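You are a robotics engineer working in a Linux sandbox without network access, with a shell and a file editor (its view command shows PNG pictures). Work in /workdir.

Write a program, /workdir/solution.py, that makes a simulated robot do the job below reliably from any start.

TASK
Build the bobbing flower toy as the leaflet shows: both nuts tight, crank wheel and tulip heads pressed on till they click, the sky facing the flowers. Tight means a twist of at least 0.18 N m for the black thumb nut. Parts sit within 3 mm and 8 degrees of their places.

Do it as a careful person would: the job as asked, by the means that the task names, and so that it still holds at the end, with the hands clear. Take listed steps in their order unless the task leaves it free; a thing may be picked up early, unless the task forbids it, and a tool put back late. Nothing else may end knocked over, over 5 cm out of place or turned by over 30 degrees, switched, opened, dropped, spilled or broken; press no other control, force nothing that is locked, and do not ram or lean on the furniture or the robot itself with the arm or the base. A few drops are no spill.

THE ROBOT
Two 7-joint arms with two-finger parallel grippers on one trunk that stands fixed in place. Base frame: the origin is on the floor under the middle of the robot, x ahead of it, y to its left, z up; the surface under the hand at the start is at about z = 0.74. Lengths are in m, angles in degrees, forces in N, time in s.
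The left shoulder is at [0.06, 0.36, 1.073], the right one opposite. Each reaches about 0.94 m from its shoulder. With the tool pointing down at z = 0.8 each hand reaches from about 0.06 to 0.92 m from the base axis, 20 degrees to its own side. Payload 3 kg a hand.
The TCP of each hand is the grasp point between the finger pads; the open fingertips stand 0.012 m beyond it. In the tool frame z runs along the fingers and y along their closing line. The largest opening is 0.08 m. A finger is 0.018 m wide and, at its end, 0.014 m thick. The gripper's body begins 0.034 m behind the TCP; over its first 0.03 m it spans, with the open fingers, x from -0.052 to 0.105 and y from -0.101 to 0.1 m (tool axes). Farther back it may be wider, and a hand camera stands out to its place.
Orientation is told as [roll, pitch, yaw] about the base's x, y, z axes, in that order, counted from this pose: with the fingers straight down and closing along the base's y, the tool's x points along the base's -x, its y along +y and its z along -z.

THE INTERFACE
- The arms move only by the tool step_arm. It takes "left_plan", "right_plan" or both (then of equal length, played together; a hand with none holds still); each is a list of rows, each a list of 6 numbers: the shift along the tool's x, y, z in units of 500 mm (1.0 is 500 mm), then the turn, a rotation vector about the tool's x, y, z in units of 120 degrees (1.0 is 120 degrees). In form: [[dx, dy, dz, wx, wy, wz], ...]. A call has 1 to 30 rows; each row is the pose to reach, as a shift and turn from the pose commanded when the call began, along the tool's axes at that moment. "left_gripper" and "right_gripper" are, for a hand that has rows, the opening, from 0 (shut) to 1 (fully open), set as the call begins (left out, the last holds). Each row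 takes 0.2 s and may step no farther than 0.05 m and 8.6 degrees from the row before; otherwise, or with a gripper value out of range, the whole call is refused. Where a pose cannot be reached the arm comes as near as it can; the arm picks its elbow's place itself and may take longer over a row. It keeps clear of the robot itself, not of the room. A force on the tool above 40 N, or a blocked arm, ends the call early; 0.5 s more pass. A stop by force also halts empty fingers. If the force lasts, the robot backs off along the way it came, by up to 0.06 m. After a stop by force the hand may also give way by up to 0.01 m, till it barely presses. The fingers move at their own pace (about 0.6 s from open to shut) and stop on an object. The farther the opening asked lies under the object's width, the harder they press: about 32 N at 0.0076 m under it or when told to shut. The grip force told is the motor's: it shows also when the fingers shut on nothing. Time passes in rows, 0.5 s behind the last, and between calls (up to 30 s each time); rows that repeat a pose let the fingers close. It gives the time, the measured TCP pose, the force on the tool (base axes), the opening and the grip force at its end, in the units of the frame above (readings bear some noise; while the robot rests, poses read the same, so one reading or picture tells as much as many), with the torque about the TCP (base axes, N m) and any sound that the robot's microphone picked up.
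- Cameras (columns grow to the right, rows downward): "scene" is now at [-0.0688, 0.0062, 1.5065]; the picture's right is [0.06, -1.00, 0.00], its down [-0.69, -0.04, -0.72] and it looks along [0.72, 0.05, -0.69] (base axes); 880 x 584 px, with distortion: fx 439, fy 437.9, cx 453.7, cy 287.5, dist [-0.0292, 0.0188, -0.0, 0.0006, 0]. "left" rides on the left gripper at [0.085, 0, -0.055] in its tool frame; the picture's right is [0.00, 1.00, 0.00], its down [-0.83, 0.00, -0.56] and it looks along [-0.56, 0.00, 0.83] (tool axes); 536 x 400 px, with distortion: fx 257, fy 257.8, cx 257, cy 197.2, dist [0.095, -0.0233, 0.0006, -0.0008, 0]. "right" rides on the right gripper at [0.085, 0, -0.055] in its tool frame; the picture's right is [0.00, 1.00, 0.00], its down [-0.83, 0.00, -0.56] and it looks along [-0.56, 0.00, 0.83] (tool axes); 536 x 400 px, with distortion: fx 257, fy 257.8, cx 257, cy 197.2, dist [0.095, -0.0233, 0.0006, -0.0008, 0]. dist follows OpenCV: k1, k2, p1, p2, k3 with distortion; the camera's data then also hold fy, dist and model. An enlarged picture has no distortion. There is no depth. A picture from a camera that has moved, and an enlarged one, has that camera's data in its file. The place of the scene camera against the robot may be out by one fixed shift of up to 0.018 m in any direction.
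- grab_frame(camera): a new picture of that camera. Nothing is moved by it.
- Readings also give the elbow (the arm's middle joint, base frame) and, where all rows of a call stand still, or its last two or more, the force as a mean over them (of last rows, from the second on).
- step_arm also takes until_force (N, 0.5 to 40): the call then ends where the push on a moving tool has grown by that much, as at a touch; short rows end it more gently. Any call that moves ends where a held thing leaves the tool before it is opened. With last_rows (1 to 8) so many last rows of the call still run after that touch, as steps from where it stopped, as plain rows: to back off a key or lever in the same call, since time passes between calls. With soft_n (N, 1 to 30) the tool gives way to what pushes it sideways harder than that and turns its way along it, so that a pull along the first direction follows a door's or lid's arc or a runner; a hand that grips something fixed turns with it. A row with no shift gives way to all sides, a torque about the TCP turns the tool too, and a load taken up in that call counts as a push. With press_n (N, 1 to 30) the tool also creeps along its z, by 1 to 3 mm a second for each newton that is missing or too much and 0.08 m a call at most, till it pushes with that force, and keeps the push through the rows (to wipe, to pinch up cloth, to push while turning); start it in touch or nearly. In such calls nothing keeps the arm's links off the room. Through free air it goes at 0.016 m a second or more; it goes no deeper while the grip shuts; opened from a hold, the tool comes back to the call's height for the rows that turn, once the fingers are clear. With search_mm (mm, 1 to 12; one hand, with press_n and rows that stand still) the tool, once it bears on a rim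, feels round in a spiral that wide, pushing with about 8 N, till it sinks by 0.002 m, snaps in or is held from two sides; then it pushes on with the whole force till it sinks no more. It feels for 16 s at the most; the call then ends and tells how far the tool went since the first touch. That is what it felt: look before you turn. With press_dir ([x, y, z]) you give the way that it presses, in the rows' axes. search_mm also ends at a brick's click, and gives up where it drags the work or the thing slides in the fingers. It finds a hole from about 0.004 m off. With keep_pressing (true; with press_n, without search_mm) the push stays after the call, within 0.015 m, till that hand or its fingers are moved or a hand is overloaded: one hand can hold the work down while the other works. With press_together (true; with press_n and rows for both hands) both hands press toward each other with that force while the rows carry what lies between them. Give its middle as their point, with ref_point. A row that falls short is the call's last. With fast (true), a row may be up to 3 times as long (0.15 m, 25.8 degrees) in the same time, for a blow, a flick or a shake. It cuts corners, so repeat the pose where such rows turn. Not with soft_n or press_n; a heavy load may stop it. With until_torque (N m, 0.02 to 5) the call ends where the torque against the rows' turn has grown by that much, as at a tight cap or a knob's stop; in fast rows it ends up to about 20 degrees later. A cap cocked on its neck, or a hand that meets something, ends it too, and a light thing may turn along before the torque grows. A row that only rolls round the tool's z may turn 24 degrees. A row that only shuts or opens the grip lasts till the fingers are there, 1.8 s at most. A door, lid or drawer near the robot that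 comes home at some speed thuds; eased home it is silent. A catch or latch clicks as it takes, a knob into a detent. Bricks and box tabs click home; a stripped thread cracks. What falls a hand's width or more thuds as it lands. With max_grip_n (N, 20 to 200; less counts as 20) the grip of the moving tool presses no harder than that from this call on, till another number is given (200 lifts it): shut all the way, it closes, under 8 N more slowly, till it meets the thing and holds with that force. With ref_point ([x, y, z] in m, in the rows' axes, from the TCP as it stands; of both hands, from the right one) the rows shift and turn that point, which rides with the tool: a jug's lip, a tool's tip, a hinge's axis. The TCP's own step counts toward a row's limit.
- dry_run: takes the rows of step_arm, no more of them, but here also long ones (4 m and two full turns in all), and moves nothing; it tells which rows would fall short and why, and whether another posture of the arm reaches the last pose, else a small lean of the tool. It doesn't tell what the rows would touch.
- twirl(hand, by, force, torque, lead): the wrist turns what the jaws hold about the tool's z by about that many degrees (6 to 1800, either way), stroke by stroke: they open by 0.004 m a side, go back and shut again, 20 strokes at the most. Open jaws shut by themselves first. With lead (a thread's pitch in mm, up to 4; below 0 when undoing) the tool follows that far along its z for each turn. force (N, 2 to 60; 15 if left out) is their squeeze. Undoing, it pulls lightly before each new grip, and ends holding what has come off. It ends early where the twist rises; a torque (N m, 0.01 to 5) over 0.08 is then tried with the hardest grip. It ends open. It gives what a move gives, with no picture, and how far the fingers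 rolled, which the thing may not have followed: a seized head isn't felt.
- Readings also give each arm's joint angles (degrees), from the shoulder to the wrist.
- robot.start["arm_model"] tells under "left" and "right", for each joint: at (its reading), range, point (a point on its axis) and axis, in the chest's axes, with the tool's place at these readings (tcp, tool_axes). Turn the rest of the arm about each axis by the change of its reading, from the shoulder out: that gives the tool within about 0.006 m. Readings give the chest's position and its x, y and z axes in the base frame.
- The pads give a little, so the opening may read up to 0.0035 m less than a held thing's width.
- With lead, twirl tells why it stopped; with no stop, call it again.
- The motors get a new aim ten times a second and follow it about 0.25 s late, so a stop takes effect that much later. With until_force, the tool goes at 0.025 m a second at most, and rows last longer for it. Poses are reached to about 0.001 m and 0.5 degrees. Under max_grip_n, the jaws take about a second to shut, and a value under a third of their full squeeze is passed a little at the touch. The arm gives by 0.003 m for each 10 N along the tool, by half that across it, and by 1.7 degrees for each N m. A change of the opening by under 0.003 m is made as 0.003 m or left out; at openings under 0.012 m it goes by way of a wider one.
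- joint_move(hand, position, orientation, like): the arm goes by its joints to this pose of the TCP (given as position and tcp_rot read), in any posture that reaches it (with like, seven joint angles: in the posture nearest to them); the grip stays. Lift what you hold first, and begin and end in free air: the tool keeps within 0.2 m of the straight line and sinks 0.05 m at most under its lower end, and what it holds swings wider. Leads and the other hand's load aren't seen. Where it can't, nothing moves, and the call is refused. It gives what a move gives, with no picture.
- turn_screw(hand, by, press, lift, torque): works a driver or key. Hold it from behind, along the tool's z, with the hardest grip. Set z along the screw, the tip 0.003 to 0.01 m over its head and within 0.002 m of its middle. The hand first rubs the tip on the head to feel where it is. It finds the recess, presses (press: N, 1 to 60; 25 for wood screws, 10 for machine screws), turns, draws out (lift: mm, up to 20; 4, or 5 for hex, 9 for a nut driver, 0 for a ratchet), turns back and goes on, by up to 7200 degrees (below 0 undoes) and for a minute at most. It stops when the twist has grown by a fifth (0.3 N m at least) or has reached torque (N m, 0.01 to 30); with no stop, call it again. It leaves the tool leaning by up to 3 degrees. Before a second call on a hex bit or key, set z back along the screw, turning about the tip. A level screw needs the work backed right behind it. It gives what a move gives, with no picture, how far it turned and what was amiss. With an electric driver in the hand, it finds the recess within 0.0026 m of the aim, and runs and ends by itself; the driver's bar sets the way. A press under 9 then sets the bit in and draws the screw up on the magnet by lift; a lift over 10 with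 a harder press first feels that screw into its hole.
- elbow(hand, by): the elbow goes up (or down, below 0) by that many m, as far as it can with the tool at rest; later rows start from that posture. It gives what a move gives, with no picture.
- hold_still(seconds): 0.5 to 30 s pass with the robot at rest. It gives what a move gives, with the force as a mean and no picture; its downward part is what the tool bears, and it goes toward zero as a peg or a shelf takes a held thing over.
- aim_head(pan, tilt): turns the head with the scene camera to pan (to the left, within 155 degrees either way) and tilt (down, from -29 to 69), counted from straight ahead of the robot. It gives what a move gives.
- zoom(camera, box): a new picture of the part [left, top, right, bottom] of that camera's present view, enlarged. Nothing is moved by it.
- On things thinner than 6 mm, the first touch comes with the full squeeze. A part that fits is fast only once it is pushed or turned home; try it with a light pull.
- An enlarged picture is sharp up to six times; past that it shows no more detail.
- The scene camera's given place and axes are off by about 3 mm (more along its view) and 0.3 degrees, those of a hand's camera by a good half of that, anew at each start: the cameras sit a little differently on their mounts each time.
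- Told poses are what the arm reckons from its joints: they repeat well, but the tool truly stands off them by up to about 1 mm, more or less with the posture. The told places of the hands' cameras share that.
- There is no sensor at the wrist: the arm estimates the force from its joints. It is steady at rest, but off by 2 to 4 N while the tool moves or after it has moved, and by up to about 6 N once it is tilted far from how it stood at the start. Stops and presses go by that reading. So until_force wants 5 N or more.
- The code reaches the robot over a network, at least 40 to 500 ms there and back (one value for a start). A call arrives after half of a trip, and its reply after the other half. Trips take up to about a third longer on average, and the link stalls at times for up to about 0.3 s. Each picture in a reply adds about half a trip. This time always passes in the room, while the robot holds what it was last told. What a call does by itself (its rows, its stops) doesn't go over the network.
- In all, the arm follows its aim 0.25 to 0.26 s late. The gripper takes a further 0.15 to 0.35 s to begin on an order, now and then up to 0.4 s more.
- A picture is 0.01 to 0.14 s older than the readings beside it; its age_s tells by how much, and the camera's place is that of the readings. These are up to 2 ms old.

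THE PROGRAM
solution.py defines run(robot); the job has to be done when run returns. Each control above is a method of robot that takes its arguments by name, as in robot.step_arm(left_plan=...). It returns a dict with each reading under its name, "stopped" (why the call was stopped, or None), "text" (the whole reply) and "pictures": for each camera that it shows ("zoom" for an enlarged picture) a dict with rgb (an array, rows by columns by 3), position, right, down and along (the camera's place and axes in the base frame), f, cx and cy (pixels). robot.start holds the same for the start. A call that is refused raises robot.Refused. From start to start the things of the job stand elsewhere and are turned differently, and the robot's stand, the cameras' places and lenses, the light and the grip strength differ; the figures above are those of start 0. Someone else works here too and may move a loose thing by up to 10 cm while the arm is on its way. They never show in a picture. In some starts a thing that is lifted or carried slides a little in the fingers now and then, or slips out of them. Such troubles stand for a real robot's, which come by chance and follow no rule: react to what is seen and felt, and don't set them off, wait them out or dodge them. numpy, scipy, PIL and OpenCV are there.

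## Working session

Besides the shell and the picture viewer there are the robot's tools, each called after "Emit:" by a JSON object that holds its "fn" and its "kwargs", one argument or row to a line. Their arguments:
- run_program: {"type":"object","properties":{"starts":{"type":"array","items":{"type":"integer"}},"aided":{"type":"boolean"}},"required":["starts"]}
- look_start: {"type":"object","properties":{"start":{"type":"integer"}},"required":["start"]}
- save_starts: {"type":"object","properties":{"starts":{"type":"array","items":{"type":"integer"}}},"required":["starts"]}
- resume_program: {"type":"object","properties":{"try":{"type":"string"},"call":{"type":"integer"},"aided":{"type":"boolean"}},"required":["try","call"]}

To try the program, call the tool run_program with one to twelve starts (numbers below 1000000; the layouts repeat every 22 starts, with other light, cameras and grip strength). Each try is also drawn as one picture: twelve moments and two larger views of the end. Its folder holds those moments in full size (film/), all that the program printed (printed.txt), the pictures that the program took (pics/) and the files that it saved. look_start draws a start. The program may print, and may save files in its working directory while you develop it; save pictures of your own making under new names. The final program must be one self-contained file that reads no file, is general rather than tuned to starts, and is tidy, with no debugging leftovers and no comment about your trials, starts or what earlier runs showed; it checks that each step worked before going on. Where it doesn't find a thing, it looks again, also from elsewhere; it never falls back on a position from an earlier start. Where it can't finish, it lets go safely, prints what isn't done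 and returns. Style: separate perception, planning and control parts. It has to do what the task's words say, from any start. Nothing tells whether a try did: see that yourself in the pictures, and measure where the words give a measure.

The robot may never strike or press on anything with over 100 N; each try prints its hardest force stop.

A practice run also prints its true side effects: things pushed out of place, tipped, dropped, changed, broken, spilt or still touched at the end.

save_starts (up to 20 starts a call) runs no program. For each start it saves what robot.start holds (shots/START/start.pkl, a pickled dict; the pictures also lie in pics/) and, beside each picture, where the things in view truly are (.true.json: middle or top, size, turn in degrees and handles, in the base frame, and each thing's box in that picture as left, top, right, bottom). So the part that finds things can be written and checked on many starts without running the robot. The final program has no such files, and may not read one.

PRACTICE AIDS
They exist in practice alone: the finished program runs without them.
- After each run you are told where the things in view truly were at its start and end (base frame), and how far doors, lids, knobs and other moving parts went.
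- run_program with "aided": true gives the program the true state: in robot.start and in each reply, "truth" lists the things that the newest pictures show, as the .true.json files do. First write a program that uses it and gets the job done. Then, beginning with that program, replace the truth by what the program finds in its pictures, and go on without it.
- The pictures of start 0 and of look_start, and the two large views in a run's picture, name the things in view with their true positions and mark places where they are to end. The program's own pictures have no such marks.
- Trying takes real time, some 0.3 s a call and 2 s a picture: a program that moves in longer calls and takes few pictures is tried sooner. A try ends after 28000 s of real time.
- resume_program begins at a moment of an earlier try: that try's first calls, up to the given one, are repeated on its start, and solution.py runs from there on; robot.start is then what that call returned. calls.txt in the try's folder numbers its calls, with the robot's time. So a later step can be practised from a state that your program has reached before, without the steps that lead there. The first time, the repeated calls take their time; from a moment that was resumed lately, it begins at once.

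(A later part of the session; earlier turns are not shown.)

```bash
cd /workdir; sed -n 1,400p src/50_planning.py
```

```text
# ======================================================================================================
# Planning
# ======================================================================================================

DOWN = np.diag([-1.0, 1.0, -1.0, 1.0])
HANDS = ("left", "right")
SHOULDERS = {"left": np.array([0.06, 0.36, 1.073]), "right": np.array([0.06, -0.36, 1.073])}
MIDDLE_ROLL = {"left": -45.0, "right": 45.0}
WRIST_BACK, WRIST_OFFSET, LONGEST_STRETCH, WIDEST_ROLL = 0.207, 0.088, 0.708, 150.0
EYE = np.array([0.085, 0.0, -0.055])
EYE_AXES = np.array([[0.0, 1.0, 0.0], [-0.8261, 0.0, -0.5635], [-0.5635, 0.0, 0.8261]])
WIDE_OPEN = 0.08
LEAST_GAP, STANDOFF = 0.0015, 0.035


def tool_pose(position, yaw=0.0, lean=0.0):
    """The tool turned by yaw from straight down, with its fingers leaning out toward that heading."""
    return shift(position) @ turn(Z, yaw) @ turn(Y, -lean) @ DOWN


def toward_shoulder(side, tools):
    """The way from the last joint's head to the shoulder, in the tools' axes."""
    way = SHOULDERS[side] - tools[..., :3, 3] + WRIST_BACK * tools[..., :3, 2]
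    return np.einsum("...i,...ij->...j", way, tools[..., :3, :3])


def posture(side, tools):
    """How far the arm is stretched (m), its last joint is rolled from mid-range and its wrist is bent (degrees)."""
    x, y, z = np.moveaxis(toward_shoulder(side, tools), -1, 0)
    return (np.hypot(np.hypot(x, y) - WRIST_OFFSET, z), wrap(np.degrees(np.arctan2(y, x)) - MIDDLE_ROLL[side]),
            np.degrees(np.arctan2(np.hypot(x, y), -z)))


def strain(side, tools, widest_roll=WIDEST_ROLL):
    """What it costs the arm to stand at these tool poses; infinite where it can't."""
    stretch, roll, bend = posture(side, tools)
    lean = np.degrees(np.arccos(np.clip(-tools[..., 2, 2], -1, 1)))
    straightness = 107 - bend - 100 * stretch   # where hand and forearm come into line, the arm swings about
    cost = sum(np.maximum(excess, 0) ** 2
               for excess in (lean / 40, (stretch - 0.67) / 0.03, (abs(roll) - 100) / 40, straightness / 10))
    able = (0.3 < stretch) & (stretch < LONGEST_STRETCH) & (abs(roll) < widest_roll) & (bend > 22) & (bend < 135)
    return np.where(able & (lean < 80), cost, np.inf)


def within_reach(side, T):
    """The pose drawn toward the shoulder as far as the arm's length asks."""
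    for _ in range(3):
        excess = max(posture(side, T)[0] - LONGEST_STRETCH + 0.001, 0)
        T = shift(unit((SHOULDERS[side] - at(T)) * (1, 1, 0)) * excess) @ T
    return T


def arm_rods(side, T):
    """The wrist and the forearm as rods: (one end, other end, radius)."""
    offset = T[:3, :3] @ unit(toward_shoulder(side, T) * (1, 1, 0))
    wrist = at(T) - WRIST_BACK * T[:3, 2] + WRIST_OFFSET * offset
    axle = 0.05 * np.cross(T[:3, 2], offset)
    return [(wrist - axle, wrist + axle, 0.056), (wrist, wrist + 0.3 * unit(SHOULDERS[side] + 0.15 * Z - wrist), 0.058)]


def finger_boxes(opening):
    one = FINGER_BOXES + (0, opening / 2, 0)
    return np.vstack([one, np.sort(one * (1, -1, 1), axis=1)])


def lowest(boxes, poses):
    """The height over the table of the boxes' lowest corner, at each pose."""
    up = poses[..., 2, :3]
    return (up @ boxes.mean(axis=1).T - abs(up) @ (boxes[:, 1] - boxes[:, 0]).T / 2).min(axis=-1) + poses[..., 2, 3] - TABLE


def arm_cloud(side, T, berth=0.02):
    """Points on a skin that lies at some distance around an arm."""
    parts = [apply(T, grid(*[steps(a - berth, b + berth, 0.016) for a, b in box.T]))
             for box in np.vstack([HAND_BOXES, finger_boxes(WIDE_OPEN)[[0, 5]]])]
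    ball = unit(grid(*[(-1, -0.4, 0.4, 1)] * 3))
    parts += [a + s * (b - a) + (radius + berth) * ball for a, b, radius in arm_rods(side, T) for s in steps(0, 1, 0.1)]
    return np.vstack(parts)


def inscribed_balls(boxes):
    for low, high in boxes:
        radius = (high - low).min() / 2
        yield from ((centre, radius) for centre in grid(*[steps(a + radius, b - radius, 1.5 * radius) for a, b in zip(low, high)]))


class Space:
    """What an arm has to keep clear of, as points, and the tool poses that it had better shun."""

    FAR = 0.03
    MAP_CORNER, MAP_SIZE, MAP_STEP = np.array([0.4, -0.7]), np.array([200, 350]), 0.004
    BALLS = [(*ball, side) for side in SIDES for ball in inscribed_balls(np.sort(FINGER_BOXES * (1, side, 1), axis=1))]
    BALLS += [(*ball, 0) for ball in inscribed_balls(HAND_BOXES)]

    def __init__(self, clouds, shunned=()):
        points = np.vstack(clouds)
        self.points = points[np.argsort(points[:, 2])].astype(np.float32)
        self.heights, self.shunned = self.points[:, 2].copy(), shunned

    def tree(self):
        return cKDTree(self.points, balanced_tree=False)

    def floor_map(self):
        free = np.ones(self.MAP_SIZE, np.uint8)
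        free[self.cells(self.points[self.heights < TABLE + 0.2])] = 0
        return cv2.distanceTransform(free, cv2.DIST_L2, 5) * self.MAP_STEP

    def cells(self, points):
        cells = np.clip((points[..., :2] - self.MAP_CORNER) / self.MAP_STEP + 0.5, 0, self.MAP_SIZE - 1).astype(int)
        return cells[..., 0], cells[..., 1]

    def room(self, points):
        """How far it is from each of the points to the nearest thing, seen from above."""
        return self.floor_map[self.cells(points)]

    def aversion(self, tools):
        cost = 0
        for T in self.shunned:
            likeness = np.einsum("...ij,ij->...", tools[..., :3, :3], T[:3, :3])
            cost = cost + 1.5 * np.exp(5 * (likeness - 3) - ((tools[..., :3, 3] - at(T)) ** 2).sum(axis=-1) / 0.1 ** 2)
        return cost

    def admits(self, tools, openings):
        """A quick and rough test of many tool poses, which only those fail that are surely blocked."""
        free = np.ones(len(tools), bool)
        for centre, radius, side in self.BALLS:
            T = tools[free]
            points = T[:, :3, 3] + T[:, :3, :3] @ centre + T[:, :3, 1] * side * openings[free, None] / 2
            free[free] = np.isinf(self.tree.query(points, distance_upper_bound=radius + LEAST_GAP)[0])
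        return free

    def above(self, z):
        return self.points[np.searchsorted(self.heights, np.float32(z - self.FAR)):]

    def gap(self, boxes, T):
        """The distance between the points and the boxes at that pose, up to FAR."""
        to_local, boxes = inverse(T).astype(np.float32), boxes.astype(np.float32)
        local = to_local[:3, :3] @ self.above(TABLE + lowest(boxes, T)).T + to_local[:3, 3:]
        for axis in (2, 0, 1):
            low, high = boxes[:, 0, axis].min() - self.FAR, boxes[:, 1, axis].max() + self.FAR
            local = local[:, (local[axis] > low) & (local[axis] < high)]
        outside = np.maximum(np.maximum(boxes[:, 0, :, None] - local, local - boxes[:, 1, :, None]), 0)
        return float(np.sqrt((outside ** 2).sum(axis=1).min(initial=self.FAR ** 2)))

    def body_gap(self, side, T):
        """The same for hand, wrist and forearm, with the table counted in."""
        gap = min(self.gap(HAND_BOXES, T), lowest(HAND_BOXES, T))
        for a, b, radius in arm_rods(side, T):
            bottom = min(a[2], b[2]) - radius
            points = self.above(bottom) - a
            beside = points - np.outer(np.clip(points @ (b - a) / ((b - a) @ (b - a)), 0, 1), b - a)
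            gap = min(gap, np.sqrt((beside ** 2).sum(axis=1).min(initial=1)) - radius, bottom - TABLE)
        return gap

    def hand_gap(self, side, T, opening, load=None):
        held = self.gap(load.shape.boxes, T @ load.local) if load else self.FAR
        return min(self.body_gap(side, T), self.gap(finger_boxes(opening), T), held)


def tightness(gap):
    return np.inf if gap < LEAST_GAP else (max(0.008 - gap, 0) / 0.004) ** 2


# ---- Paths

def swing_and_yaw(T):
    swing = turn_onto(-Z, T[:3, 2])
    return turn_vector(swing), heading((inverse(swing) @ T @ DOWN)[:3, 0])


def righted(T, share):
    """The tool with that share of its lean taken back."""
    swing = swing_and_yaw(T)[0]
    return turn_about(at(T), turn(swing, -share * norm(swing))) @ T


def glide(side, start, goal, step, step_turn=7.5):
    """Poses along a straight line to the goal, yawing the way round that the wrist's range allows."""
    (swing0, yaw0), (swing1, yaw1) = swing_and_yaw(start), swing_and_yaw(goal)
    swept = wrap(heading(at(goal) - SHOULDERS[side]) - heading(at(start) - SHOULDERS[side]))
    about = posture(side, goal)[1] - posture(side, start)[1] + swept
    yawed = about + wrap(yaw1 - yaw0 - about)
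    count = int(np.ceil(max(norm(at(goal) - at(start)) / step, (abs(yawed) + norm(swing1 - swing0)) / step_turn, 1)))
    poses = []
    for s in np.arange(1, count + 1) / count:
        swing = swing0 + s * (swing1 - swing0)
        poses.append(shift(at(start) + s * (at(goal) - at(start))) @ turn(swing, norm(swing))
                     @ turn(Z, yaw0 + s * yawed) @ DOWN)
    return poses


def way_out(side, start, space, opening, load):
    """Where a hand at close quarters best backs off to, in a straight line."""
    def room(way):
        gaps = [space.hand_gap(side, shift(way * length) @ start, opening, load) for length in steps(0.01, 0.05, 0.01)]
        return np.mean(gaps) + min(gaps) - 0.002 * way @ start[:3, 2]

    ways = [way for way in unit(grid((-1, 0, 1), (-1, 0, 1), (0.2, 1, 3))) if np.isfinite(strain(side, shift(way * 0.05) @ start))]
    return shift(0.05 * max(ways, key=room, default=-start[:3, 2])) @ start


class Router:
    """Finds a clear way for a hand, in three stretches: up, across and down."""

    WIDE = 0.02

    def __init__(self, side, start, goal, space, opening, load=None):
        self.side, self.start, self.goal, self.space, self.opening, self.load = side, start, goal, space, opening, load
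        self.needed = [min(0.7 * self.gap(T), 0.008) for T in (start, goal)]

    def gap(self, T):
        return self.space.hand_gap(self.side, T, self.opening, self.load)

    def stretch(self, a, b):
        return [within_reach(self.side, T) for T in glide(self.side, a, b, 0.03)]

    def narrowest(self, poses, needed):
        least = Space.FAR if np.isfinite(strain(self.side, np.array(poses), WIDEST_ROLL + 10)).all() else -1
        for T in poses:
            if least < needed:
                break
            least = min(least, self.gap(T))
        return least

    def completed(self, across):
        """The whole way with this stretch across, if the ways up and down are clear."""
        ends = self.stretch(self.start, across[0]), self.stretch(across[-1], self.goal)
        clear = all(self.gap(T) >= needed for poses, needed in zip(ends, self.needed) for T in poses)
        return (ends[0], across, ends[1]) if clear else None

    def level(self, options, least_gap):
        """The first wide way that goes across level, or else the widest.

        Options: the share of its lean that the tool gives up, and how far it comes toward the robot at either end."""
        best = None
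        for (righting, *backs), rise in itertools.product(options, (0, 0.025, 0.05, 0.08, 0.12, 0.16, 0.21, 0.27)):
            top = max(self.start[2, 3], self.goal[2, 3]) + rise
            first, last = (within_reach(self.side, shift(-back, 0, top - T[2, 3]) @ righted(T, righting))
                           for T, back in zip((self.start, self.goal), backs))
            across = self.stretch(first, last)
            width = self.narrowest(across, least_gap) if top <= 1.25 else -1
            way = width > least_gap and self.completed([first] + across)
            if way:
                best, least_gap = way, width
                if width > self.WIDE:
                    break
        return best

    def clearance(self, T):
        return np.minimum(lowest(self.load.shape.boxes, T @ self.load.local), lowest(finger_boxes(self.opening), T))

    def sagging(self, way):
        """The way let down toward its ends as far as there is room."""
        across, depths = way[1], np.zeros(len(way[1]))
        for k, T in enumerate(across):
            while depths[k] < self.clearance(T) - 0.065 and self.narrowest([shift(0, 0, -depths[k] - 0.025) @ T], 0) > 0.025:
                depths[k] += 0.025
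        for k, end in ((0, self.start), (-1, self.goal)):
            depths[k] = min(depths[k], across[k][2, 3] - end[2, 3])
        rows, depths = np.arange(len(across)), np.maximum(np.minimum.accumulate(depths), np.minimum.accumulate(depths[::-1])[::-1])
        depths = (depths + 0.033 * abs(rows - rows[:, None])).min(axis=1)
        return self.completed([shift(0, 0, -depth) @ T for depth, T in zip(depths, across)]) or way

    def exposure(self, way):
        """Height times distance: what makes a way a bad one to carry things by."""
        poses = np.array([T for stretch in way for T in stretch])
        return np.linalg.norm(np.diff(poses[:, :3, 3], axis=0), axis=1) @ (self.clearance(poses[1:]) + 0.04)

    def way(self):
        """The way, or None. A load is carried low, and past what is in the way rather than over it."""
        way = self.level([(righting, back, back) for righting in (0, 0.5) for back in (0, 0.06, 0.15)], 0.004)
        if not (way and self.load):
            return way
        ahead = np.array([apply(T @ self.load.local, self.load.shape.middle)[0] for T in (self.start, self.goal)])
        lanes = [self.level([(0, *np.maximum(ahead - lane, 0))], self.WIDE) for lane in (0.66, 0.61) if ahead.max() > lane]
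        return min((self.sagging(way) for way in [way, *lanes] if way), key=self.exposure)


def route(*arguments):
    return Router(*arguments).way()


# ---- Grips

class Station:
    """A pose of a part, and the straight way and its length by which the part leaves or comes to it.

    Square: the fingers have to point along that way. Short: how far the part has yet to drop from there.
    Spares: by how much the open fingers may stand wider than the part."""

    def __init__(self, pose, way=Z, length=0.015, cost=0.0, square=False, short=0.0, spares=(0.022, 0.013, 0.007)):
        self.pose, self.way, self.length, self.cost = pose, way, length, cost
        self.square, self.short, self.spares = square, short, spares


def first_station(thing, space):
    """Where a thing is taken. The sky leans back in its rack, and the closing fingers tip it forward."""
    if thing.kind is SKY and thing.root.kind is RACKS[2][0]:
        righted = thing.parent.pose @ SKY_RIGHTED
        return Station(righted, righted[:3, 2], 0.03, spares=(0.06,))
    if thing.stray:
        ways = [Z, *unit(grid((-1, 1), (0, -0.5, 0.5), (1, 0.25)))]
        return Station(thing.pose, max(ways, key=lambda way: min(0.003, *[
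            space.gap(thing.shape.boxes, shift(way * length) @ thing.pose) for length in steps(0.02, 0.05, 0.01)])), 0.05)
    return Station(thing.pose, length=0.05 if thing.root.kind is BASE else 0.035 if thing.bottom > 0.004 else 0.015)


class Grip:
    """How one hand stands at a part at a station, how wide it opens there and how it backs away when empty."""

    def __init__(self, side, tool, width, station, space, own):
        self.side, self.tool, self.width, self.station = side, tool, width, station
        self.opening, self.back, self.cost = None, None, np.inf
        carried = [shift(station.way * station.length * part) @ tool for part in (0.33, 0.67, 1)]
        body = min(space.body_gap(side, tool), own.gap(HAND_BOXES, tool))
        if body < LEAST_GAP or np.isinf(strain(side, carried[-1])):
            return
        fingers = {}
        for spare in station.spares:
            opening = min(width + spare, WIDE_OPEN)
            boxes = finger_boxes(opening)
            if lowest(boxes, tool) > 0.001:
                fingers[opening] = min(space.gap(boxes, tool), own.gap(boxes, tool) + 0.001)
        if not fingers or max(fingers.values()) < LEAST_GAP:
            return
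        self.opening = max(fingers, key=fingers.get)
        gap = min(body, fingers[self.opening], *(space.hand_gap(side, T, width) for T in carried))
        for way in (-tool[:3, 2], unit(Z - tool[:3, 2]), Z):
            poses = [shift(way * length) @ tool for length in (0.012, 0.025, 0.04, 0.055)]
            if gap >= LEAST_GAP and np.isfinite(strain(side, poses[-1])):
                cost = tightness(min(gap, *(min(space.hand_gap(side, T, self.opening), own.gap(HAND_BOXES, T),
                                                own.gap(finger_boxes(self.opening), T) + 0.001) for T in poses)))
                if cost < self.cost - 0.2:
                    self.cost, self.back = cost, way * 0.055
                if cost < tightness(gap) + 0.2:
                    break


def grasps(holds, bites=()):
    """Tool poses in a part's frame all round each hold's closing line, with their widths and costs.

    With bites (mm) come further ones, in which the fingertips' corners reach only so far past the hold."""
    nips = [(quarter @ at_mm(0, 0, bite - 12 * np.cos(np.radians(lean)) - 9 * np.sin(np.radians(abs(lean)))) @ turn(Y, lean),
             (13 - bite) / 4) for quarter in spins(Y, 90) for lean in steps(-60, 60, 15) for bite in bites]
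    all_round, found = [(T, 0) for T in spins(Y, 15)] + nips, []
    for point, line, width, cost, *only in holds:
        way = only[0] if only else np.cross(unit(np.cross(line, Z if abs(line[2]) < 0.9 else X)), line)
        frame = at_mm(*point)
        frame[:3, :3] = np.column_stack([np.cross(line, way), line, way])
        found += [(frame @ T @ flip, width * MM, cost + extra)
                  for T, extra in all_round[:1 if only else None] for flip in (STANDING, HALF_TURN)]
    return tuple(np.array(column, float) for column in zip(*found))


NO_GRASPS = (np.zeros((0, 4, 4)), np.zeros(0), np.zeros(0))


@functools.cache
def all_grasps(kind):
    """Every grasp by which a part can be taken at a pinch."""
    poses, widths, costs = grasps(kind.holds + kind.makeshifts, (3.5, 6, 10))
    sound = Space([kind.shape.cloud]).admits(poses, widths + 0.007)
    return poses[sound], widths[sound], costs[sound]


def station_costs(kind, options, station, space, hands=HANDS, screened=True):
    """A first guess of what it costs to be at a station, for each hand, grasp and twin."""
    poses, widths, costs = options
    tools = station.pose @ kind.twins[None] @ poses[:, None]
    strains = np.array([strain(side, tools) + (0 if side in hands else np.inf) for side in HANDS])
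    able = (lowest(finger_boxes(0.02), tools) > 0.001) & (lowest(HAND_BOXES, tools) > LEAST_GAP) & np.isfinite(strains).any(axis=0)
    if station.square:
        able &= -tools[..., :3, 2] @ station.way > np.cos(np.radians(5))
    if screened:
        able[able] = space.admits(tools[able], widths[np.nonzero(able)[0]] + min(station.spares))
    return np.where(able, strains, np.inf) + costs[:, None] / 2 + station.cost + space.aversion(tools)


def plan_carries(kind, options, layers, space, holding=None, hands=HANDS):
    """The cheapest chain of carries through one station of each layer, as pairs of grips; or None.

    The options are the grasps to choose from. A part that is in a hand already comes with holding: (side, tool pose
    in the part's frame, width). Clearances are checked closely only for the chain in the lead."""
    if not all(layers):
        return None
    if holding:
        options = [np.concatenate([column, [own]]) for column, own in zip(options, (*holding[1:], 0))]
    poses, widths, _ = options
    stations = [station for layer in layers for station in layer]
    table = np.array([station_costs(kind, options, station, space, hands, layer in (layers[0], layers[-1])).astype(np.float32)
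                      for layer in layers for station in layer])
    grips, own = {}, {}
    if holding:
        table[0], table[1:, 1 - HANDS.index(holding[0]), -1] = np.inf, np.inf
        table[0, HANDS.index(holding[0]), -1, 0] = 0
        grips[0, HANDS.index(holding[0]), len(poses) - 1, 0] = None
```

```bash
cd /workdir; sed -n 400,730p src/50_planning.py
```

```text
        grips[0, HANDS.index(holding[0]), len(poses) - 1, 0] = None
    cheapest = table.min(axis=-1).reshape(len(stations), -1)
    numbers = np.split(np.arange(len(stations)), np.cumsum([len(layer) for layer in layers[:-1]]))
    for _ in range(2500):
        chain = cheapest_chain(cheapest, numbers)
        if chain is None:
            return None
        entries = [(index, *divmod(column, len(poses))) for index, column in chain]
        entries = [(*entry, int(table[entry].argmin())) for entry in entries]
        unchecked = [entry for entry in entries if entry not in grips]
        if not unchecked:
            return [(grips[a], grips[b]) for a, b in zip(entries[::2], entries[1::2])]
        for index, hand, grasp, twin in unchecked:
            station = stations[index]
            if index not in own:
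                own[index] = Space([apply(station.pose, kind.shape.cloud)])
            grip = Grip(HANDS[hand], station.pose @ kind.twins[twin] @ poses[grasp], widths[grasp], station, space, own[index])
            grips[index, hand, grasp, twin] = grip
            table[index, hand, grasp, twin] += grip.cost
            cheapest[index, hand * len(poses) + grasp] = table[index, hand, grasp].min()
            if np.isinf(grip.cost):
                break
    return None


def cheapest_chain(costs, layers):
    """Through one station of each layer, keeping a grasp (column) from each to the next: [(station, column), ...]."""
    total, trail = np.zeros(1), []
    for here, there in zip(layers, layers[1:]):
        taken = total[:, None] + costs[here]
        brought = taken.min(axis=0) + costs[there]
        trail.append((here[taken.argmin(axis=0)], there, brought.argmin(axis=1)))
        total = brought.min(axis=1)
    if not np.isfinite(total).any():
        return None
    station, chain = layers[-1][total.argmin()], []
    for origins, there, columns in reversed(trail):
        column = int(columns[np.flatnonzero(there == station)[0]])
        chain = [(int(origins[column]), column), (int(station), column)] + chain
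        station = origins[column]
    return chain


def standoff(grip, load, space):
    """The tool pose at which a load waits before it goes to its station: straight out, or else back toward the arm."""
    near = shift(grip.station.way * grip.station.length) @ grip.tool
    return max((within_reach(grip.side, shift(STANDOFF * unit(way)) @ near) for way in (grip.station.way, grip.back)),
               key=lambda T: min(space.hand_gap(grip.side, T, grip.width, load), 0.01))


def handiness(points, space):
    """What it costs to take a part that covers these points (the last axis but one), for want of room and reach."""
    middle = points.mean(axis=-2)
    stretch = np.hypot(middle[..., 0] - SHOULDERS["left"][0], abs(middle[..., 1]) - SHOULDERS["left"][1])
    crowding = (np.maximum(0.05 - space.room(points).min(axis=-1), 0) / 0.025) ** 2
    on_table = (points[..., 0].min(axis=-1) > 0.515) & (abs(points[..., 1]).max(axis=-1) < 0.5)
    return np.where(on_table, crowding + (np.maximum(stretch - 0.7, 0) / 0.05) ** 2, np.inf)


def free_places(shape, T, space, cost=0.0):
    """Stations for a part that stands like that, at the two handiest free spots of the table."""
    T = shift(-apply(T, shape.middle) * (1, 1, 0)) @ T
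    spots = grid(steps(0.56, 0.76, 0.02), steps(-0.4, 0.4, 0.02))
    points = spots[:, None] + shadow(apply(T, shape.cloud), 0.3, max(shape.radius / 10, 0.004))
    costs = handiness(points, space) + np.hypot(spots[:, 0] - 0.58, spots[:, 1]) * 6
    costs[space.room(points).min(axis=1) < 0.01] = np.inf
    for _ in range(2):
        k = costs.argmin()
        if np.isfinite(costs[k]):
            yield Station(shift(*spots[k], 0) @ T, cost=cost + costs[k] / 2)
            costs[np.linalg.norm(spots - spots[k], axis=1) < 0.1] = np.inf


def resting_places(kind, rests, space):
    """Stations where a part can be put down to be taken anew."""
    return [station for T, period in rests for yaw in range(0, period, 45)
            for station in free_places(kind.shape, turn(Z, yaw) @ T, space)]


# ---- Fallen parts

DIRECTIONS = cKDTree(unit([v for v in grid(*[range(-12, 13)] * 3) if abs(v).max() == 12]))
TILTS = np.array([turn(X, aside) @ tool_pose((0, 0, 0), 0, lean) for aside in (0, -25, 25) for lean in steps(-67.5, 67.5, 7.5)])


@functools.cache
def toppling(kind):
    """A part's centre of mass and, for each of the directions in it that may point up: how high that centre stands,
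    how high it ends when the part topples from there, and how far the part then is from its usual rest (degrees)."""
    centre, ups = kind.shape.cloud.mean(axis=0), DIRECTIONS.data
    heights = ((centre - np.unique(kind.shape.quads.reshape(-1, 3), axis=0)) @ ups.T).max(axis=0)
    near = DIRECTIONS.query(ups, 9)[1]
    end = near[np.arange(len(ups)), heights[near].argmin(axis=1)]
    for _ in range(7):
        end = end[end]
    usual = (kind.rests[0][0] @ kind.twins)[:, 2, :3]
    return centre, heights, heights[end], np.degrees(np.arccos(np.clip((ups[end] @ usual.T).max(axis=1), -1, 1)))


def lettings_go(kind, poses):
    """For each of these grasps and each tilt of the tool: how low over the table the fingers can let the part go,
    and what that costs, by how far it has to topple and how it will lie."""
    centre, heights, end_heights, astray = toppling(kind)
    ups = np.einsum("gij,tj->gti", poses[:, :3, :3], TILTS[:, 2, :3])
    k = DIRECTIONS.query(ups)[1]
    above_centre = np.einsum("gti,gi->gt", ups, poses[:, :3, 3] - centre)
    hand = -TABLE - np.minimum(lowest(HAND_BOXES, TILTS) - 0.003, lowest(finger_boxes(0.06), TILTS))
    height = np.maximum(heights[k] + above_centre, hand) + 0.002
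    return height, (height - above_centre - end_heights[k]) / 0.004 + astray[k] / 15


def lowering_places(load, space):
    """Stations at which a load may be let go, however it lies in the fingers."""
    (height,), (costs,) = lettings_go(load.kind, inverse(load.local)[None])
    return [station for k in np.argsort(costs)[:8] for yaw in spins(Z, 45)
            for station in free_places(load.shape, shift(0, 0, TABLE + height[k]) @ yaw @ TILTS[k] @ load.local, space, costs[k])]


def rescuing_grip(thing, space):
    """The grip by which a fallen part is best taken to be laid down anew, and the part's pose in it; or None.

    If need be the fingers come aslant, and turn the part as they shut."""
    (poses, widths, costs), here = all_grasps(thing.kind), first_station(thing, space)
    costs = costs + 2 * lettings_go(thing.kind, poses)[1].min(axis=1)
    for slant in (0, 18, -18, 36, -36):
        chain = plan_carries(thing.kind, (poses @ turn(X, slant), widths, costs), [[here], [here]], space)
        if chain:
            grip = chain[0][0]
            return grip, turn(X, slant) @ inverse(grip.tool) @ thing.pose
        here.spares = (0.04, 0.028, 0.018)
    return None


def raking(thing, space):
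    """How shut fingers can push a part to a handier place: the hand, and the tool's poses before and after; or None."""
    points = apply(thing.pose, thing.shape.cloud)
    own, spots, middle = Space([points]), shadow(points, 0.1, 0.004), points.mean(axis=0)
    pushes = []
    for way in np.array(spins(Z, 15))[:, :3, 0]:
        lengths = steps(0.01, 0.1, 0.01)
        covered = spots + lengths[:, None, None] * way[:2]
        clear = np.minimum.accumulate(space.room(covered).min(axis=1)) >= min(space.room(spots).min(), 0.004)
        costs = np.where(clear & (lengths > 0.025), handiness(covered, space) + lengths * 8, np.inf)
        pushes.append((costs.min() - handiness(spots, space), way, lengths[costs.argmin()]))
    tools = np.array([tool_pose((0, 0, TABLE), yaw, lean) for yaw in range(0, 360, 15) for lean in (0, 15, -15, 30, 45)])
    tools[:, 2, 3] += 0.002 - lowest(finger_boxes(0), tools)
    tips = tools[:, :3, 2] * 0.008
    for gain, way, length in sorted(pushes, key=lambda push: push[0]):
        line = abs(np.cross(points - middle, way)[:, 2]) < 0.012
        behind = middle + way * (((points[line] - middle) @ way).min() - 0.022)
        firsts = tools.copy()
        firsts[:, :2, 3] = behind[:2] - tips[:, :2]
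        lasts = shift(way * (length + 0.01)) @ firsts
        costs = np.array([np.maximum(strain(side, firsts), strain(side, lasts)) for side in HANDS]) + space.aversion(firsts)
        costs[:, ~space.admits(firsts, np.zeros(len(firsts)))] = np.inf
        for hand, k in zip(*np.unravel_index(np.argsort(costs, axis=None), costs.shape)):
            if gain > 0 or np.isinf(costs[hand, k]):
                break
            down = [shift(0, 0, rise) @ firsts[k] for rise in (0, 0.015, 0.035)]
            if (min(own.gap(np.vstack([HAND_BOXES, finger_boxes(0)]), T) for T in down) > LEAST_GAP
                    and all(space.hand_gap(HANDS[hand], T, 0) > 0.003 for T in down + glide(HANDS[hand], firsts[k], lasts[k], 0.015))):
                return HANDS[hand], firsts[k], lasts[k]
    return None


# ---- Sliding things within reach

def nudged(T, ahead, aside, yaw, coarseness=1):
    """Poses on the table within these ranges of a pose: along x, along y, and turned either way."""
    return np.array([shift(x, y, 0) @ turn_about(at(T), turn(Z, angle)) @ T
                     for x, y, angle in grid(steps(*ahead, 0.005 * coarseness), steps(*aside, 0.01 * coarseness),
                                             steps(-yaw, yaw, 3 * coarseness))])


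def shadow(points, height, step):
    return np.unique(np.round(points[points[:, 2] < TABLE + height, :2] / step), axis=0) * step


def effort(side, tools):
    """The strain at these tool poses, going on smoothly where they are out of reach."""
    return np.minimum(strain(side, tools), 12) + (np.maximum(posture(side, tools)[0] - 0.675, 0) / 0.012) ** 2


def roomy_pose(shape, start, poses, costs, space, nudge=0.0, extra=lambda k: 0):
    """The cheapest of the poses to which a thing can slide, nudging nothing farther than given.

    Room around it counts too, and so does an extra cost that is worked out only for the poses in the lead."""
    taken = shadow(space.points, 0.1, 0.003)

    def room(T):
        return room_around(shape, T, taken) + nudge

    best, least, needed = start, np.inf, min(room(start) - 0.001, 0.006)
    for k in np.argsort(costs):
        if costs[k] >= least:
            break
        cost = costs[k] + (max(0.015 - room(poses[k]), 0) / 0.006) ** 2
        if cost < least and all(room(between(start, poses[k], share)) > needed for share in steps(0.2, 1, 0.2)):
            best, least = min((best, least), (poses[k], cost + extra(k)), key=lambda option: option[1])
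    return best


def building_site(base, space):
    """A free pose for the toy at which each hand reaches its stud from straight above, with room for the crank."""
    poses = nudged(shift(0.74, 0.04, TABLE) @ turn(Z, -90), (-0.08, 0.09), (-0.1, 0.1), 15)
    costs = np.linalg.norm(poses[:, :2, 3] - base[:2, 3], axis=1) * 5 + (poses[:, 0, 0] / 0.25) ** 2
    for side, stud in zip(HANDS, STUDS):
        costs += (np.maximum(posture(side, poses @ at_mm(*stud, 135) @ DOWN)[0] - 0.66, 0) / 0.012) ** 2
    room = space.room((poses @ at_mm(150, 0, 0))[:, :2, 3])
    return roomy_pose(BASE.shape, base, poses, costs + (np.maximum(0.05 - room, 0) / 0.03) ** 2, space)


def giving_way(rack, home, space):
    """A pose for a rack, hardly off its home, that leaves the most room behind it."""
    poses = nudged(home, (-0.04, 0), (-0.01, 0.01), 15)
    costs = np.array([apply(T, rack.shape.corners)[:, 0].max() / 0.004 + abs(T[1, 3] - home[1, 3]) / 0.01 for T in poses])
    return roomy_pose(rack.shape, rack.pose, poses, costs, space)


def away_from(thing, base, space):
    """A free pose for the toy that leaves a hand room round a thing beside it."""
    poses = nudged(base, (-0.08, 0.04), (-0.16, 0.16), 18, 2)
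    spots = shadow(apply(thing.pose, thing.shape.cloud), 0.1, 0.006)
    room = np.array([[room_around(BASE.shape, between(base, T, share), spots) for share in (0, 0.2, 1)] for T in poses])
    costs = np.maximum(0.11 - room[:, 2], 0) / 0.008 + np.linalg.norm(poses[:, :3, 3] - at(base), axis=1) * 10
    costs += (np.maximum(poses[:, 0, 3] - 0.75, 0) / 0.02) ** 2 + (poses[:, 0, 0] / 0.3) ** 2
    return roomy_pose(BASE.shape, base, poses, np.where(room[:, 1] < room[:, 0] - 0.001, np.inf, costs), space)


def presenting(thing, base, toy, space):
    """A free pose for the toy at which a hand gets best at a part that has fallen onto it."""
    tools, widths, costs = all_grasps(thing.kind)
    tools = (thing.pose @ thing.kind.twins[:, None] @ tools).reshape(-1, 4, 4)
    widths, costs = np.tile(widths + 0.007, len(thing.kind.twins)), np.tile(costs, len(thing.kind.twins))
    close_by = Space([apply(base, toy)])
    likely = np.flatnonzero((tools[:, 2, 2] < -0.3) & (lowest(HAND_BOXES, tools) > LEAST_GAP))
    likely = likely[close_by.admits(tools[likely], widths[likely])]
    likely = likely[::1 + len(likely) // 400]
    costs = costs[likely] + [tightness(close_by.gap(np.vstack([HAND_BOXES, finger_boxes(widths[k])]), tools[k])) for k in likely]
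    tools, costs = inverse(base) @ tools[likely[np.isfinite(costs)]], costs[np.isfinite(costs)]
    poses = nudged(shift(at(base)) @ turn(Z, -90), (-0.1, 0.02), (-0.12, 0.12), 54, 3)
    efforts = np.min([(effort(side, poses[:, None] @ tools) + costs).min(axis=1, initial=np.inf) for side in HANDS], axis=0)
    moved = np.linalg.norm((poses - base)[:, :3, 3], axis=1) + 0.1 * np.linalg.norm((poses - base)[:, :3, 0], axis=1)
    return roomy_pose(BASE.shape, base, poses, efforts + 10 * moved, space)


def carrying_efforts(side, kind, starts, slot, toy, sites):
    """The tool poses in the toy's frame that put a part in a slot, and the effort for each start, site and such pose."""
    tools, widths, costs = grasps(kind.holds)
    tools, costs = (kind.twins[:, None] @ tools).reshape(-1, 4, 4), np.tile(costs, len(kind.twins))
    space, raised = Space([toy]), shift(0, 0, 0.003) @ slot
    costs += [tightness(min(space.gap(HAND_BOXES, T), space.gap(finger_boxes(widths[0] + 0.007), T))) if T[2, 2] < -0.3
              else np.inf for T in raised @ tools]
    tools, costs = tools[costs < 8], costs[costs < 8]
    at_start = effort(side, np.reshape(starts, (-1, 1, 1, 4, 4)) @ kind.twins[:, None] @ tools).min(axis=1)
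    return raised @ tools, at_start[:, None] + effort(side, (sites @ raised)[:, None] @ tools) + costs


def swung_in(rack, base, toy, space):
    """Where the sky's rack gets when it is pulled by the fence's left end till the left hand reaches the sky."""
    angles = steps(0, 24, 1.5)
    poses = np.array([rack.pose @ turn_about((0.11, 0, 0), turn(Z, angle)) for angle in angles])
    handy_site = shift(base[0, 3], 0.05, TABLE) @ turn(Z, -90)
    costs = carrying_efforts("left", SKY, poses @ SKY_RIGHTED, SKY_SLOT, toy, handy_site[None])[1].min(axis=(1, 2))
    costs += angles / 10 + 1.5 * (angles > 0)
    costs[[norm(at(T) - at(rack.home)) > 0.045 or norm(turn_vector(inverse(rack.home) @ T)) > 25 for T in poses]] = np.inf
    return roomy_pose(rack.shape, rack.pose, poses, costs, space, 0.022)


def finishing_site(side, kind, start, slot, base, toy, space):
    """A free pose for the toy at which a hand can take a part at its start and reach its slot with the same grasp."""
    poses = nudged(base, (-0.04, 0.03), (-0.14, 0.14), 15)
    costs = 5 * np.linalg.norm(poses[:, :3, 3] - at(base), axis=1) + (poses[:, 0, 0] / 0.25) ** 2
    tools, (efforts,) = carrying_efforts(side, kind, start, slot, toy, poses)
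    if kind is FENCE:
        needed = shadow(arm_cloud(side, start @ grasps([picket_hold(1, 27, 45)])[0][0], 0), 0.16, 0.012)
        costs += [(max(-room_around(BASE.shape, T, needed), 0) / 0.012) ** 2 for T in poses]

    def crowding(k):
        return min(efforts[k, g] + min(tightness(space.body_gap(side, poses[k] @ tools[g]) - 0.003), 15)
                   for g in np.argsort(efforts[k])[:5]) - efforts[k].min()

    return roomy_pose(BASE.shape, base, poses, costs + efforts.min(axis=1), space, extra=crowding)


# ---- Points of view

def visible_outline(eye, scope, shapes, others):
    """For each of the placed shapes, how many of its outline's points within a scope (centre, radius) the eye sees."""
    target, radius = scope
    along = unit(target - eye)
    right = unit(np.cross(along, Z))
    camera = Camera(eye, [right, np.cross(along, right), along], 40 * norm(target - eye) / radius, (40, 40), (80, 80))
    return [len(Outline(camera, *placed, [p for p in shapes if p is not placed] + others, 400).points) for placed in shapes]


def view_worth(eye, scope, first_eye, shapes, others):
    """What a second picture from that eye adds to one from the first."""
    crossing = np.sin(np.radians(angle_between(scope[0] - eye, scope[0] - first_eye)))
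    return crossing * np.prod(np.minimum(visible_outline(eye, scope, shapes, others), 80) / 80) ** (1 / len(shapes))


def looking(target, yaw, dip, distance):
    """The tool pose at which a hand's camera looks at the target with that heading and dip."""
    T = tool_pose((0, 0, 0), yaw, 36 - dip)
    return shift(target - distance * apply(turn(Z, yaw) @ turn(Y, dip), X) - apply(T, EYE)) @ T


def lookouts(side, scope, first_eye, shapes, others, space):
    """Clear tool poses from which a hand's camera sees the scope well, the best first, with their worth."""
    (target, radius), options = scope, []
    for yaw, dip, distance in grid(range(-165, 180, 15), (18, 30, 45), 1.25 * radius + np.array([0.21, 0.28, 0.36])):
        T = looking(target, yaw, dip, distance)
        crossing = np.sin(np.radians(angle_between(target - apply(T, EYE), target - first_eye)))
        options.append((crossing, (1.2 - distance) / (1 + 0.2 * float(strain(side, T)) + space.aversion(T)), T))
    found = []
    for crossing, ease, T in sorted(options, key=lambda option: -option[0] * option[1]):
        if len(found) == 24 or crossing * ease <= max([0] + [worth for worth, _ in found]):
            break
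        if space.hand_gap(side, T, WIDE_OPEN) > 0.02:
            found.append((ease * view_worth(apply(T, EYE), scope, first_eye, shapes, others), T))
    return sorted(found, key=lambda option: -option[0])
```

```bash
cd /workdir; cat src/25_things.py src/60_control.py
```

```text
class Kind:
    """A sort of part.

    rests:      the ways it can lie on a table, the usual one first, each with the turn (degrees) after which it
                looks the same again. Between two carries it is put down in the first few, which steady counts.
    twins:      the motions that bring it onto itself.
    holds:      where two fingers can take it, twins aside: (point in mm, closing line, width in mm, cost) and, if
                the fingers can come from one side only, the way they point.
    makeshifts: further holds, for when it has fallen."""

    def __init__(self, name, shape, rests, twins=(np.eye(4),), holds=(), makeshifts=(), steady=1):
        self.name, self.shape, self.twins, self.steady = name, shape, np.array(twins), steady
        self.holds, self.makeshifts = list(holds), list(makeshifts)
        self.rests = [(self.on_table(T), period) for T, period in rests]
        self.is_round = len(twins) >= 24

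    def on_table(self, T):
        points, middle = apply(T, self.shape.quads.reshape(-1, 3)), apply(T, self.shape.middle)
        return shift(-middle[0], -middle[1], TABLE - points[:, 2].min()) @ T

    def like(self, pose, other):
        """The twin of a pose that comes nearest to another pose."""
        twin = max(pose @ self.twins, key=lambda T: np.trace(T[:3, :3].T @ other[:3, :3]))
        return twin @ turn(Z, heading(twin[:3, :3].T @ other[:3, 0]) * self.is_round)


def spins(axis, step):
    return [turn(axis, angle) for angle in range(0, 360, step)]


def axial_holds(width, costs, lines=(Y,)):
    """Holds across a thing's z axis, from the cost of each height."""
    return [((0, 0, z), line, width, cost) for z, cost in costs.items() for line in lines]


def picket_hold(end, slant, lean):
    """A hold across the corners of an end picket: one fingertip reaches into the gap beside it, as far as it goes."""
    (sin, cos), (flat, steep) = ((np.sin(a), np.cos(a)) for a in np.radians([slant, lean]))
    ahead, overlap = np.array([-end * sin, cos, 0]), 8 * sin - 0.6
    corner = (60 * end, 0, 43.5 - overlap * steep / flat) + ahead * (6 * sin - 3 * cos + overlap)
    way = ahead * flat - Z * steep
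    return (corner - 12 * way - 9 * (ahead * steep + Z * flat), np.array([cos, end * sin, 0]), 12 * cos + 6 * sin,
            abs(60 - lean) / 15 + (33 - slant) / 6, way)


def stem_kind(name, length):
    return Kind(name, stem_shape(length), [(turn(Y, 90 + 190 / (length - 45)), 360), (turn(Y, 85.7), 360)], spins(Z, 15),
                axial_holds(7.7, {length - 10: 0.5, length - 18: 0.1, length - 27: 0}),
                axial_holds(7.7, {length - 34: 0.2, length - 59: 1, 20: 2}))


def tulip_kind(name, paint):
    return Kind(name, tulip_shape(paint), [(STANDING, 72), (turn(X, 180), 72), (turn(Y, 75), 360), (turn(Y, 105), 360)],
                spins(Z, 15), axial_holds(34, {15: 0, 18: 0.3}), [((6, 0, 15), Z, 30, 2)])


STANDING = np.eye(4)
BASE = Kind("base", base_shape(), [(STANDING, 360)])
LEAFLET = Kind("leaflet", leaflet_shape(), [(STANDING, 360)])
WALL = Kind("wall", wall_shape(), [(STANDING, 180), (turn(Y, 90), 360), (turn(X, 90), 360)], spins(Z, 180),
            axial_holds(55.2, {58: 0, 66: 0.2, 74: 0.6, 40: 0.5})
            + [((0, 18, z), X, 12, cost) for z, cost in ((60, 0.5), (68, 0.7), (75, 1))],
            axial_holds(55.2, {24: 1, 49: 0.3}) + [((0, y, z), X, 12, 1) for y in (0, 18) for z in (22, 38)])
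CAMSHAFT = Kind("camshaft", camshaft_shape(), [(turn(X, angle), 360) for angle in range(0, 360, 60)],
                holds=[((x, 0, 0), T[:3, 1], 10, 0) for x in (-26, 26) for T in spins(X, 15)[:12]],
                makeshifts=[((x, 0, 0), T[:3, 1], 10, 2) for x in (-80, 80) for T in spins(X, 30)[:6]])
DECK = Kind("deck", deck_shape(), [(STANDING, 180), (turn(X, 90), 360)], spins(Z, 180),
            [((x, 0, z), Y, 55.7, x / 40 + z / 10 - 1) for x in (0, 20) for z in (10, 12, 14, 16, 17.5)],
            [((x, 0, 6), Y, 55.7, 0.5 + x / 40) for x in (0, 40, 80)] + [((26, y, 6), Z, 12, 1) for y in (-16, 16)])
NUT = Kind("nut", nut_shape(), [(STANDING, 45), (turn(X, 90) @ turn(Z, 22.5), 180)],
           [T @ flip for T in spins(Z, 15) for flip in (STANDING, turn_about((0, 0, 8 * MM), turn(X, 180)))],
           axial_holds(26.5, {8: 0, 12: 0, 16: 0.1}), [((7, 0, 8), Z, 16, 1)])
CRANK = Kind("crank wheel", crank_shape(),
             [(turn(X, angle), 360) for angle in (0, 90, 180, 270)] + [(turn(Y, -90), 360), (turn(Y, 60), 360)],
             holds=[(apply(T, (x, 0, z)), T[:3, 1], 48, abs(z) / 10 + abs(x - 9) / 10)
                    for T in spins(X, 45)[:4] for x in (9, 13.5) for z in (-4, 0, 4)],
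             makeshifts=[(apply(T, (9, 0, 15)), X, 17.5, 1) for T in spins(X, 90)[1:]], steady=5)
LEAF = Kind("leaf pair", leaf_shape(), [(STANDING, 180), (turn(X, 180), 180), (turn(X, 90), 360)], spins(Z, 180),
            axial_holds(17.8, {8: 0, 14: 0.1}) + axial_holds(17.8, {17.5: 0.6}, [T[:3, 1] for T in spins(Z, 15)[:12]]),
            [((0, 0, 2), X, 48.4, 1.5), ((16, 0, 2), Y, 14, 2), ((0, 0, 7.5), Z, 15, 2)])
TOADSTOOL = Kind("toadstool", toadstool_shape(), [(turn(Y, 69), 360), (turn(Y, 150), 360)], spins(Z, 15),
                 [((0, 0, 34), Y, 34, 0, apply(turn(Y, lean), -Z)) for lean in steps(0, 150, 7.5)],
                 axial_holds(34, {34: 0.5}) + axial_holds(13.8, {21: 1}))
FENCE = Kind("fence", fence_shape(), [(turn(X, 90), 360)], spins(Z, 180),
             [picket_hold(end, slant, lean) for end in SIDES for slant in (27, 33) for lean in (60, 52, 45)],
             [((0, 0, 27), Z, 53.7, 1), ((0, 0, 7), X, 60, 1)] + [((x, 0, 24), Y, 6, 1.5) for x in (0, 55, -55)], steady=0)
SKY = Kind("sky", sky_shape(), [(turn(X, 90), 360), (turn(X, -90), 360)],
           holds=[(apply(turn(Y, at_arch), 96 * Z) + 98 * Z, Y, 6, abs(at_arch) / 18, apply(turn(Y, at_arch + lean), -Z))
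                  for at_arch in steps(-60, 60, 7.5) for lean in steps(-40, 40, 5)],
           makeshifts=[((84 * side, 0, z), Y, 6, 3) for side in SIDES for z in (60, 110)], steady=0)
STEM_LENGTHS = (122, 146, 100)
STEMS = [stem_kind(f"{name} stem", length) for name, length in zip(("medium", "long", "short"), STEM_LENGTHS)]
TULIPS = [tulip_kind("red tulip", RED), tulip_kind("yellow tulip", YELLOW), tulip_kind("purple tulip", PURPLE)]

SKY_SLOT = at_mm(0, 52, 6)
FENCE_IN_RACK, SKY_RIGHTED = at_mm(0, -27.3, 8), at_mm(0, 28.8, 8) @ turn(X, 2.5)

# The holders that the kit comes in, and what stands where in them.
RACKS = [
    (Kind("cradle", cradle_shape(), [(STANDING, 360)]), [(CAMSHAFT, at_mm(0, 0, 32.8))]),
    (Kind("wall rack", block_shape(170, 76, 22), [(STANDING, 360)]),
     [(WALL, at_mm(-59, 0, 8)), (WALL, at_mm(-1, 0, 8)), (CRANK, at_mm(43.3, 0, 32))]),
    (Kind("sky rack", block_shape(200, 99.5, 22), [(STANDING, 360)]),
     [(FENCE, FENCE_IN_RACK), (SKY, at_mm(0, 28, 8) @ turn(X, -3.8))]),
    (Kind("stem rack", block_shape(190, 49.6, 34), [(STANDING, 360)]),
     [(TOADSTOOL, at_mm(-69, 0, 20)), (STEMS[1], at_mm(-23, 0, 8)), (STEMS[2], at_mm(23, 0, 8)),
      (STEMS[0], at_mm(69, 0, 8))]),
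]
LOOSE = [DECK, *TULIPS, NUT, NUT, LEAF, LEAF, LEAF]
MOVING = [CAMSHAFT, CRANK, LEAF, *STEMS, *TULIPS]


class Thing:
    """One thing on the table. It rides on its parent: a rack, the toy, a hand or nothing.

    Lost: it has been out of sight, and hasn't been seen from several sides since. Stray: it has fallen onto the toy."""

    def __init__(self, kind, local=None, parent=None):
        self.kind, self.shape, self.local, self.parent = kind, kind.shape, local, parent
        self.home = self.last_seen = self.settled = None
        self.lost, self.stray, self.doubts = False, False, 0

    @property
    def root(self):
        return self.parent.root if isinstance(self.parent, Thing) else self

    def rides_on(self, other):
        return self is other or (isinstance(self.parent, Thing) and self.parent.rides_on(other))

    @property
    def known(self):
        return self.root.local is not None

    @property
    def pose(self):
        return self.local if self.parent is None else self.parent.pose @ self.local

    @pose.setter
    def pose(self, T):
        self.local = T if self.parent is None else inverse(self.parent.pose) @ T

    @property
    def middle(self):
        return apply(self.pose, self.shape.middle)

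    @property
    def bottom(self):
        return apply(self.pose, self.shape.cloud)[:, 2].min() - TABLE

    def attach(self, parent, pose=None):
        pose = self.pose if pose is None else pose
        self.parent = parent
        self.pose = pose
        self.settled, self.stray, self.doubts = self.local, False, 0

    def forget(self):
        self.last_seen = self.middle if self.known and not self.lost else self.last_seen
        self.parent, self.local, self.stray, self.lost = None, None, False, self.last_seen is not None


# ======================================================================================================
# Control
# ======================================================================================================

class Mishap(Exception):
    """Something didn't go as planned; the step may be tried again."""


class Sensor:
    """What is known of one camera."""

    def __init__(self, picture):
        self.told = Camera(picture["position"], [picture["right"], picture["down"], picture["along"]], picture["f"],
                           (picture["cx"], picture["cy"]), np.shape(picture["rgb"])[1::-1])
        self.error, self.palette = np.zeros(3), None


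class Arm:
    """One arm with its gripper. A held thing is its load; while it works at close quarters, it is engaged in a grip."""

    STILL_ROWS = 3

    def __init__(self, rig, side):
        self.rig, self.side, self.load, self.load_width, self.engaged = rig, side, None, 0.0, None

    @property
    def pose(self):
        T = shift(self.rig.readings[self.side + "_position"])
        T[:3, :3] = Rotation.from_euler("xyz", self.rig.readings[self.side + "_tcp_rot"], degrees=True).as_matrix()
        return T @ DOWN

    @property
    def opening(self):
        return self.rig.readings[self.side + "_opening"]

    @property
    def force(self):
        return np.array(self.rig.readings[self.side + "_contact_force"])

    @property
    def joints(self):
        return np.array(self.rig.readings[self.side + "_joint angles"])

    @property
    def other(self):
        return self.rig.arms[HANDS[1 - HANDS.index(self.side)]]

    @property
    def holding(self):
        return self.side, inverse(self.load.local), self.load_width

    @property
    def fingers(self):
        return [(FINGER, self.pose @ T @ shift(0, self.opening / 2, 0)) for T in spins(Z, 180)]

    @property
    def links(self):
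        """All of the arm that can hide something from a camera."""
        ends = SHOULDERS[self.side], np.array(self.rig.readings[self.side + "_elbow"]), arm_rods(self.side, self.pose)[1][0]
        return [(HAND, self.pose), *self.fingers, *[(LIMB, shift(a) @ turn_onto(Z, b - a)) for a, b in zip(ends, ends[1:])]]

    def run(self, poses, opening=None, **options):
        """Runs through the poses. False if a touch that was asked for ended that early."""
        poses = list(poses)
        if opening is not None:
            options[self.side + "_gripper"] = float(np.clip(opening / WIDE_OPEN, 0, 1))
        while poses:
            back = inverse(self.pose)
            if norm(at(back @ poses[0])) > 0.049 or norm(turn_vector(back @ poses[0])) > 8.5:
                poses = glide(self.side, self.pose, poses[0], 0.03) + poses[1:]
            rows = [np.append(at(back @ T) / 0.5, turn_vector(back @ T) / 120) for T in poses[:30]]
            count = max(1, next((k for k, row in enumerate(rows) if max(norm(row[:3]), norm(row[3:])) > 1), len(rows)))
            reply = self.rig.call("step_arm", **{self.side + "_plan": np.array(rows[:count]).tolist()}, **options)
            stopped = reply["stopped"] or ""
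            poses = poses[count:]
            options.pop(self.side + "_gripper", None)
            if self.load and ("left the tool" in stopped or self.opening < 0.002):
                name = self.load.kind.name
                self.load.forget()
                self.load = None
                raise Mishap(f"the {name} slipped out of the fingers")
            if "passed its limit" in stopped or (stopped and not {"until_force", "search_mm"} & set(options)):
                raise Mishap(f"the {self.side} arm was stopped: {stopped}")
            if stopped:
                return False
        return True

    def line(self, goal, step=0.012, settle=True, **options):
        """Goes straight to a pose near by."""
        poses = glide(self.side, self.pose, goal, step, 5.0)
        return self.run(poses + poses[-1:] * (self.STILL_ROWS * settle), **options)

    def unwind(self, goal, joints):
        """Goes through free air to a pose, in the posture nearest to these joint angles; False if there is no way."""
        angles = Rotation.from_matrix((goal @ DOWN)[:3, :3]).as_euler("xyz", degrees=True)
        try:
            self.rig.call("joint_move", hand=self.side, position=at(goal).tolist(), orientation=angles.tolist(), like=joints)
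        except Mishap:
            return False
        return True

    def raise_elbow(self):
        self.rig.call("elbow", hand=self.side, by=0.15)

    def press(self, way, force, rows=5, **options):
        """Creeps along a way till the tool pushes with that force."""
        self.run([self.pose] * rows, press_n=force, press_dir=(way @ self.pose[:3, :3]).tolist(), **options)

    def twirl(self, by, force, torque):
        """Turns a nut stroke by stroke, and tells whether the twist has reached that torque."""
        stopped = self.rig.call("twirl", hand=self.side, by=by, force=force, torque=torque, lead=PITCH)["stopped"]
        if stopped and "twist" not in stopped:
            raise Mishap(f"the {self.side} arm was stopped: {stopped}")
        return bool(stopped)

    def set_opening(self, opening, **options):
        self.run([self.pose], opening, **options)

    def grip(self, width, **options):
        """Shuts the fingers, and tells whether they have met something of about that width."""
        self.set_opening(0, **options)
        return width * 0.8 - 0.003 < self.opening < width * 1.1 + 0.002


class Rig:
    """The robot: its arms and its cameras."""

    def __init__(self, robot):
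        self.robot, self.readings, self.clicks = robot, robot.start, 0
        self.arms = {side: Arm(self, side) for side in HANDS}
        self.sensors = {name: Sensor(robot.start["pictures"][name]) for name in ("scene", *HANDS)}

    def call(self, tool, **arguments):
        try:
            reply = getattr(self.robot, tool)(**arguments)
        except self.robot.Refused as refusal:
            raise Mishap(f"{tool} was refused: {refusal}") from None
        if "left_position" in reply:
            self.readings = reply
        self.clicks += any(sound in str(reply.get("heard")) for sound in ("snap", "click"))
        return reply

    def camera(self, name):
        camera, error = copy.copy(self.sensors[name].told), self.sensors[name].error
        if name in self.arms:
            T = self.arms[name].pose
            camera.origin, camera.axes = apply(T, EYE + error), EYE_AXES @ T[:3, :3].T
        else:
            camera.origin = camera.origin + error
        return camera

    def look(self, name, points, slack=0.0003):
        """An enlarged picture of these points."""
        camera = self.camera(name)
        picture = self.call("zoom", camera=name, box=camera.box_around(points))["pictures"]["zoom"]
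        hands = [link for arm in self.arms.values() for link in arm.links]
        view = View(picture, name, camera, slack, hands, self.sensors[name].palette)
        if view.palette is None:
            pixels = view.project(grid(steps(0.53, 0.95, 0.015), steps(-0.55, 0.55, 0.015), [TABLE]))[0]
            view.palette = self.sensors[name].palette = Palette(view.colours(pixels[view.shows(pixels)][None])[0])
        return view
```

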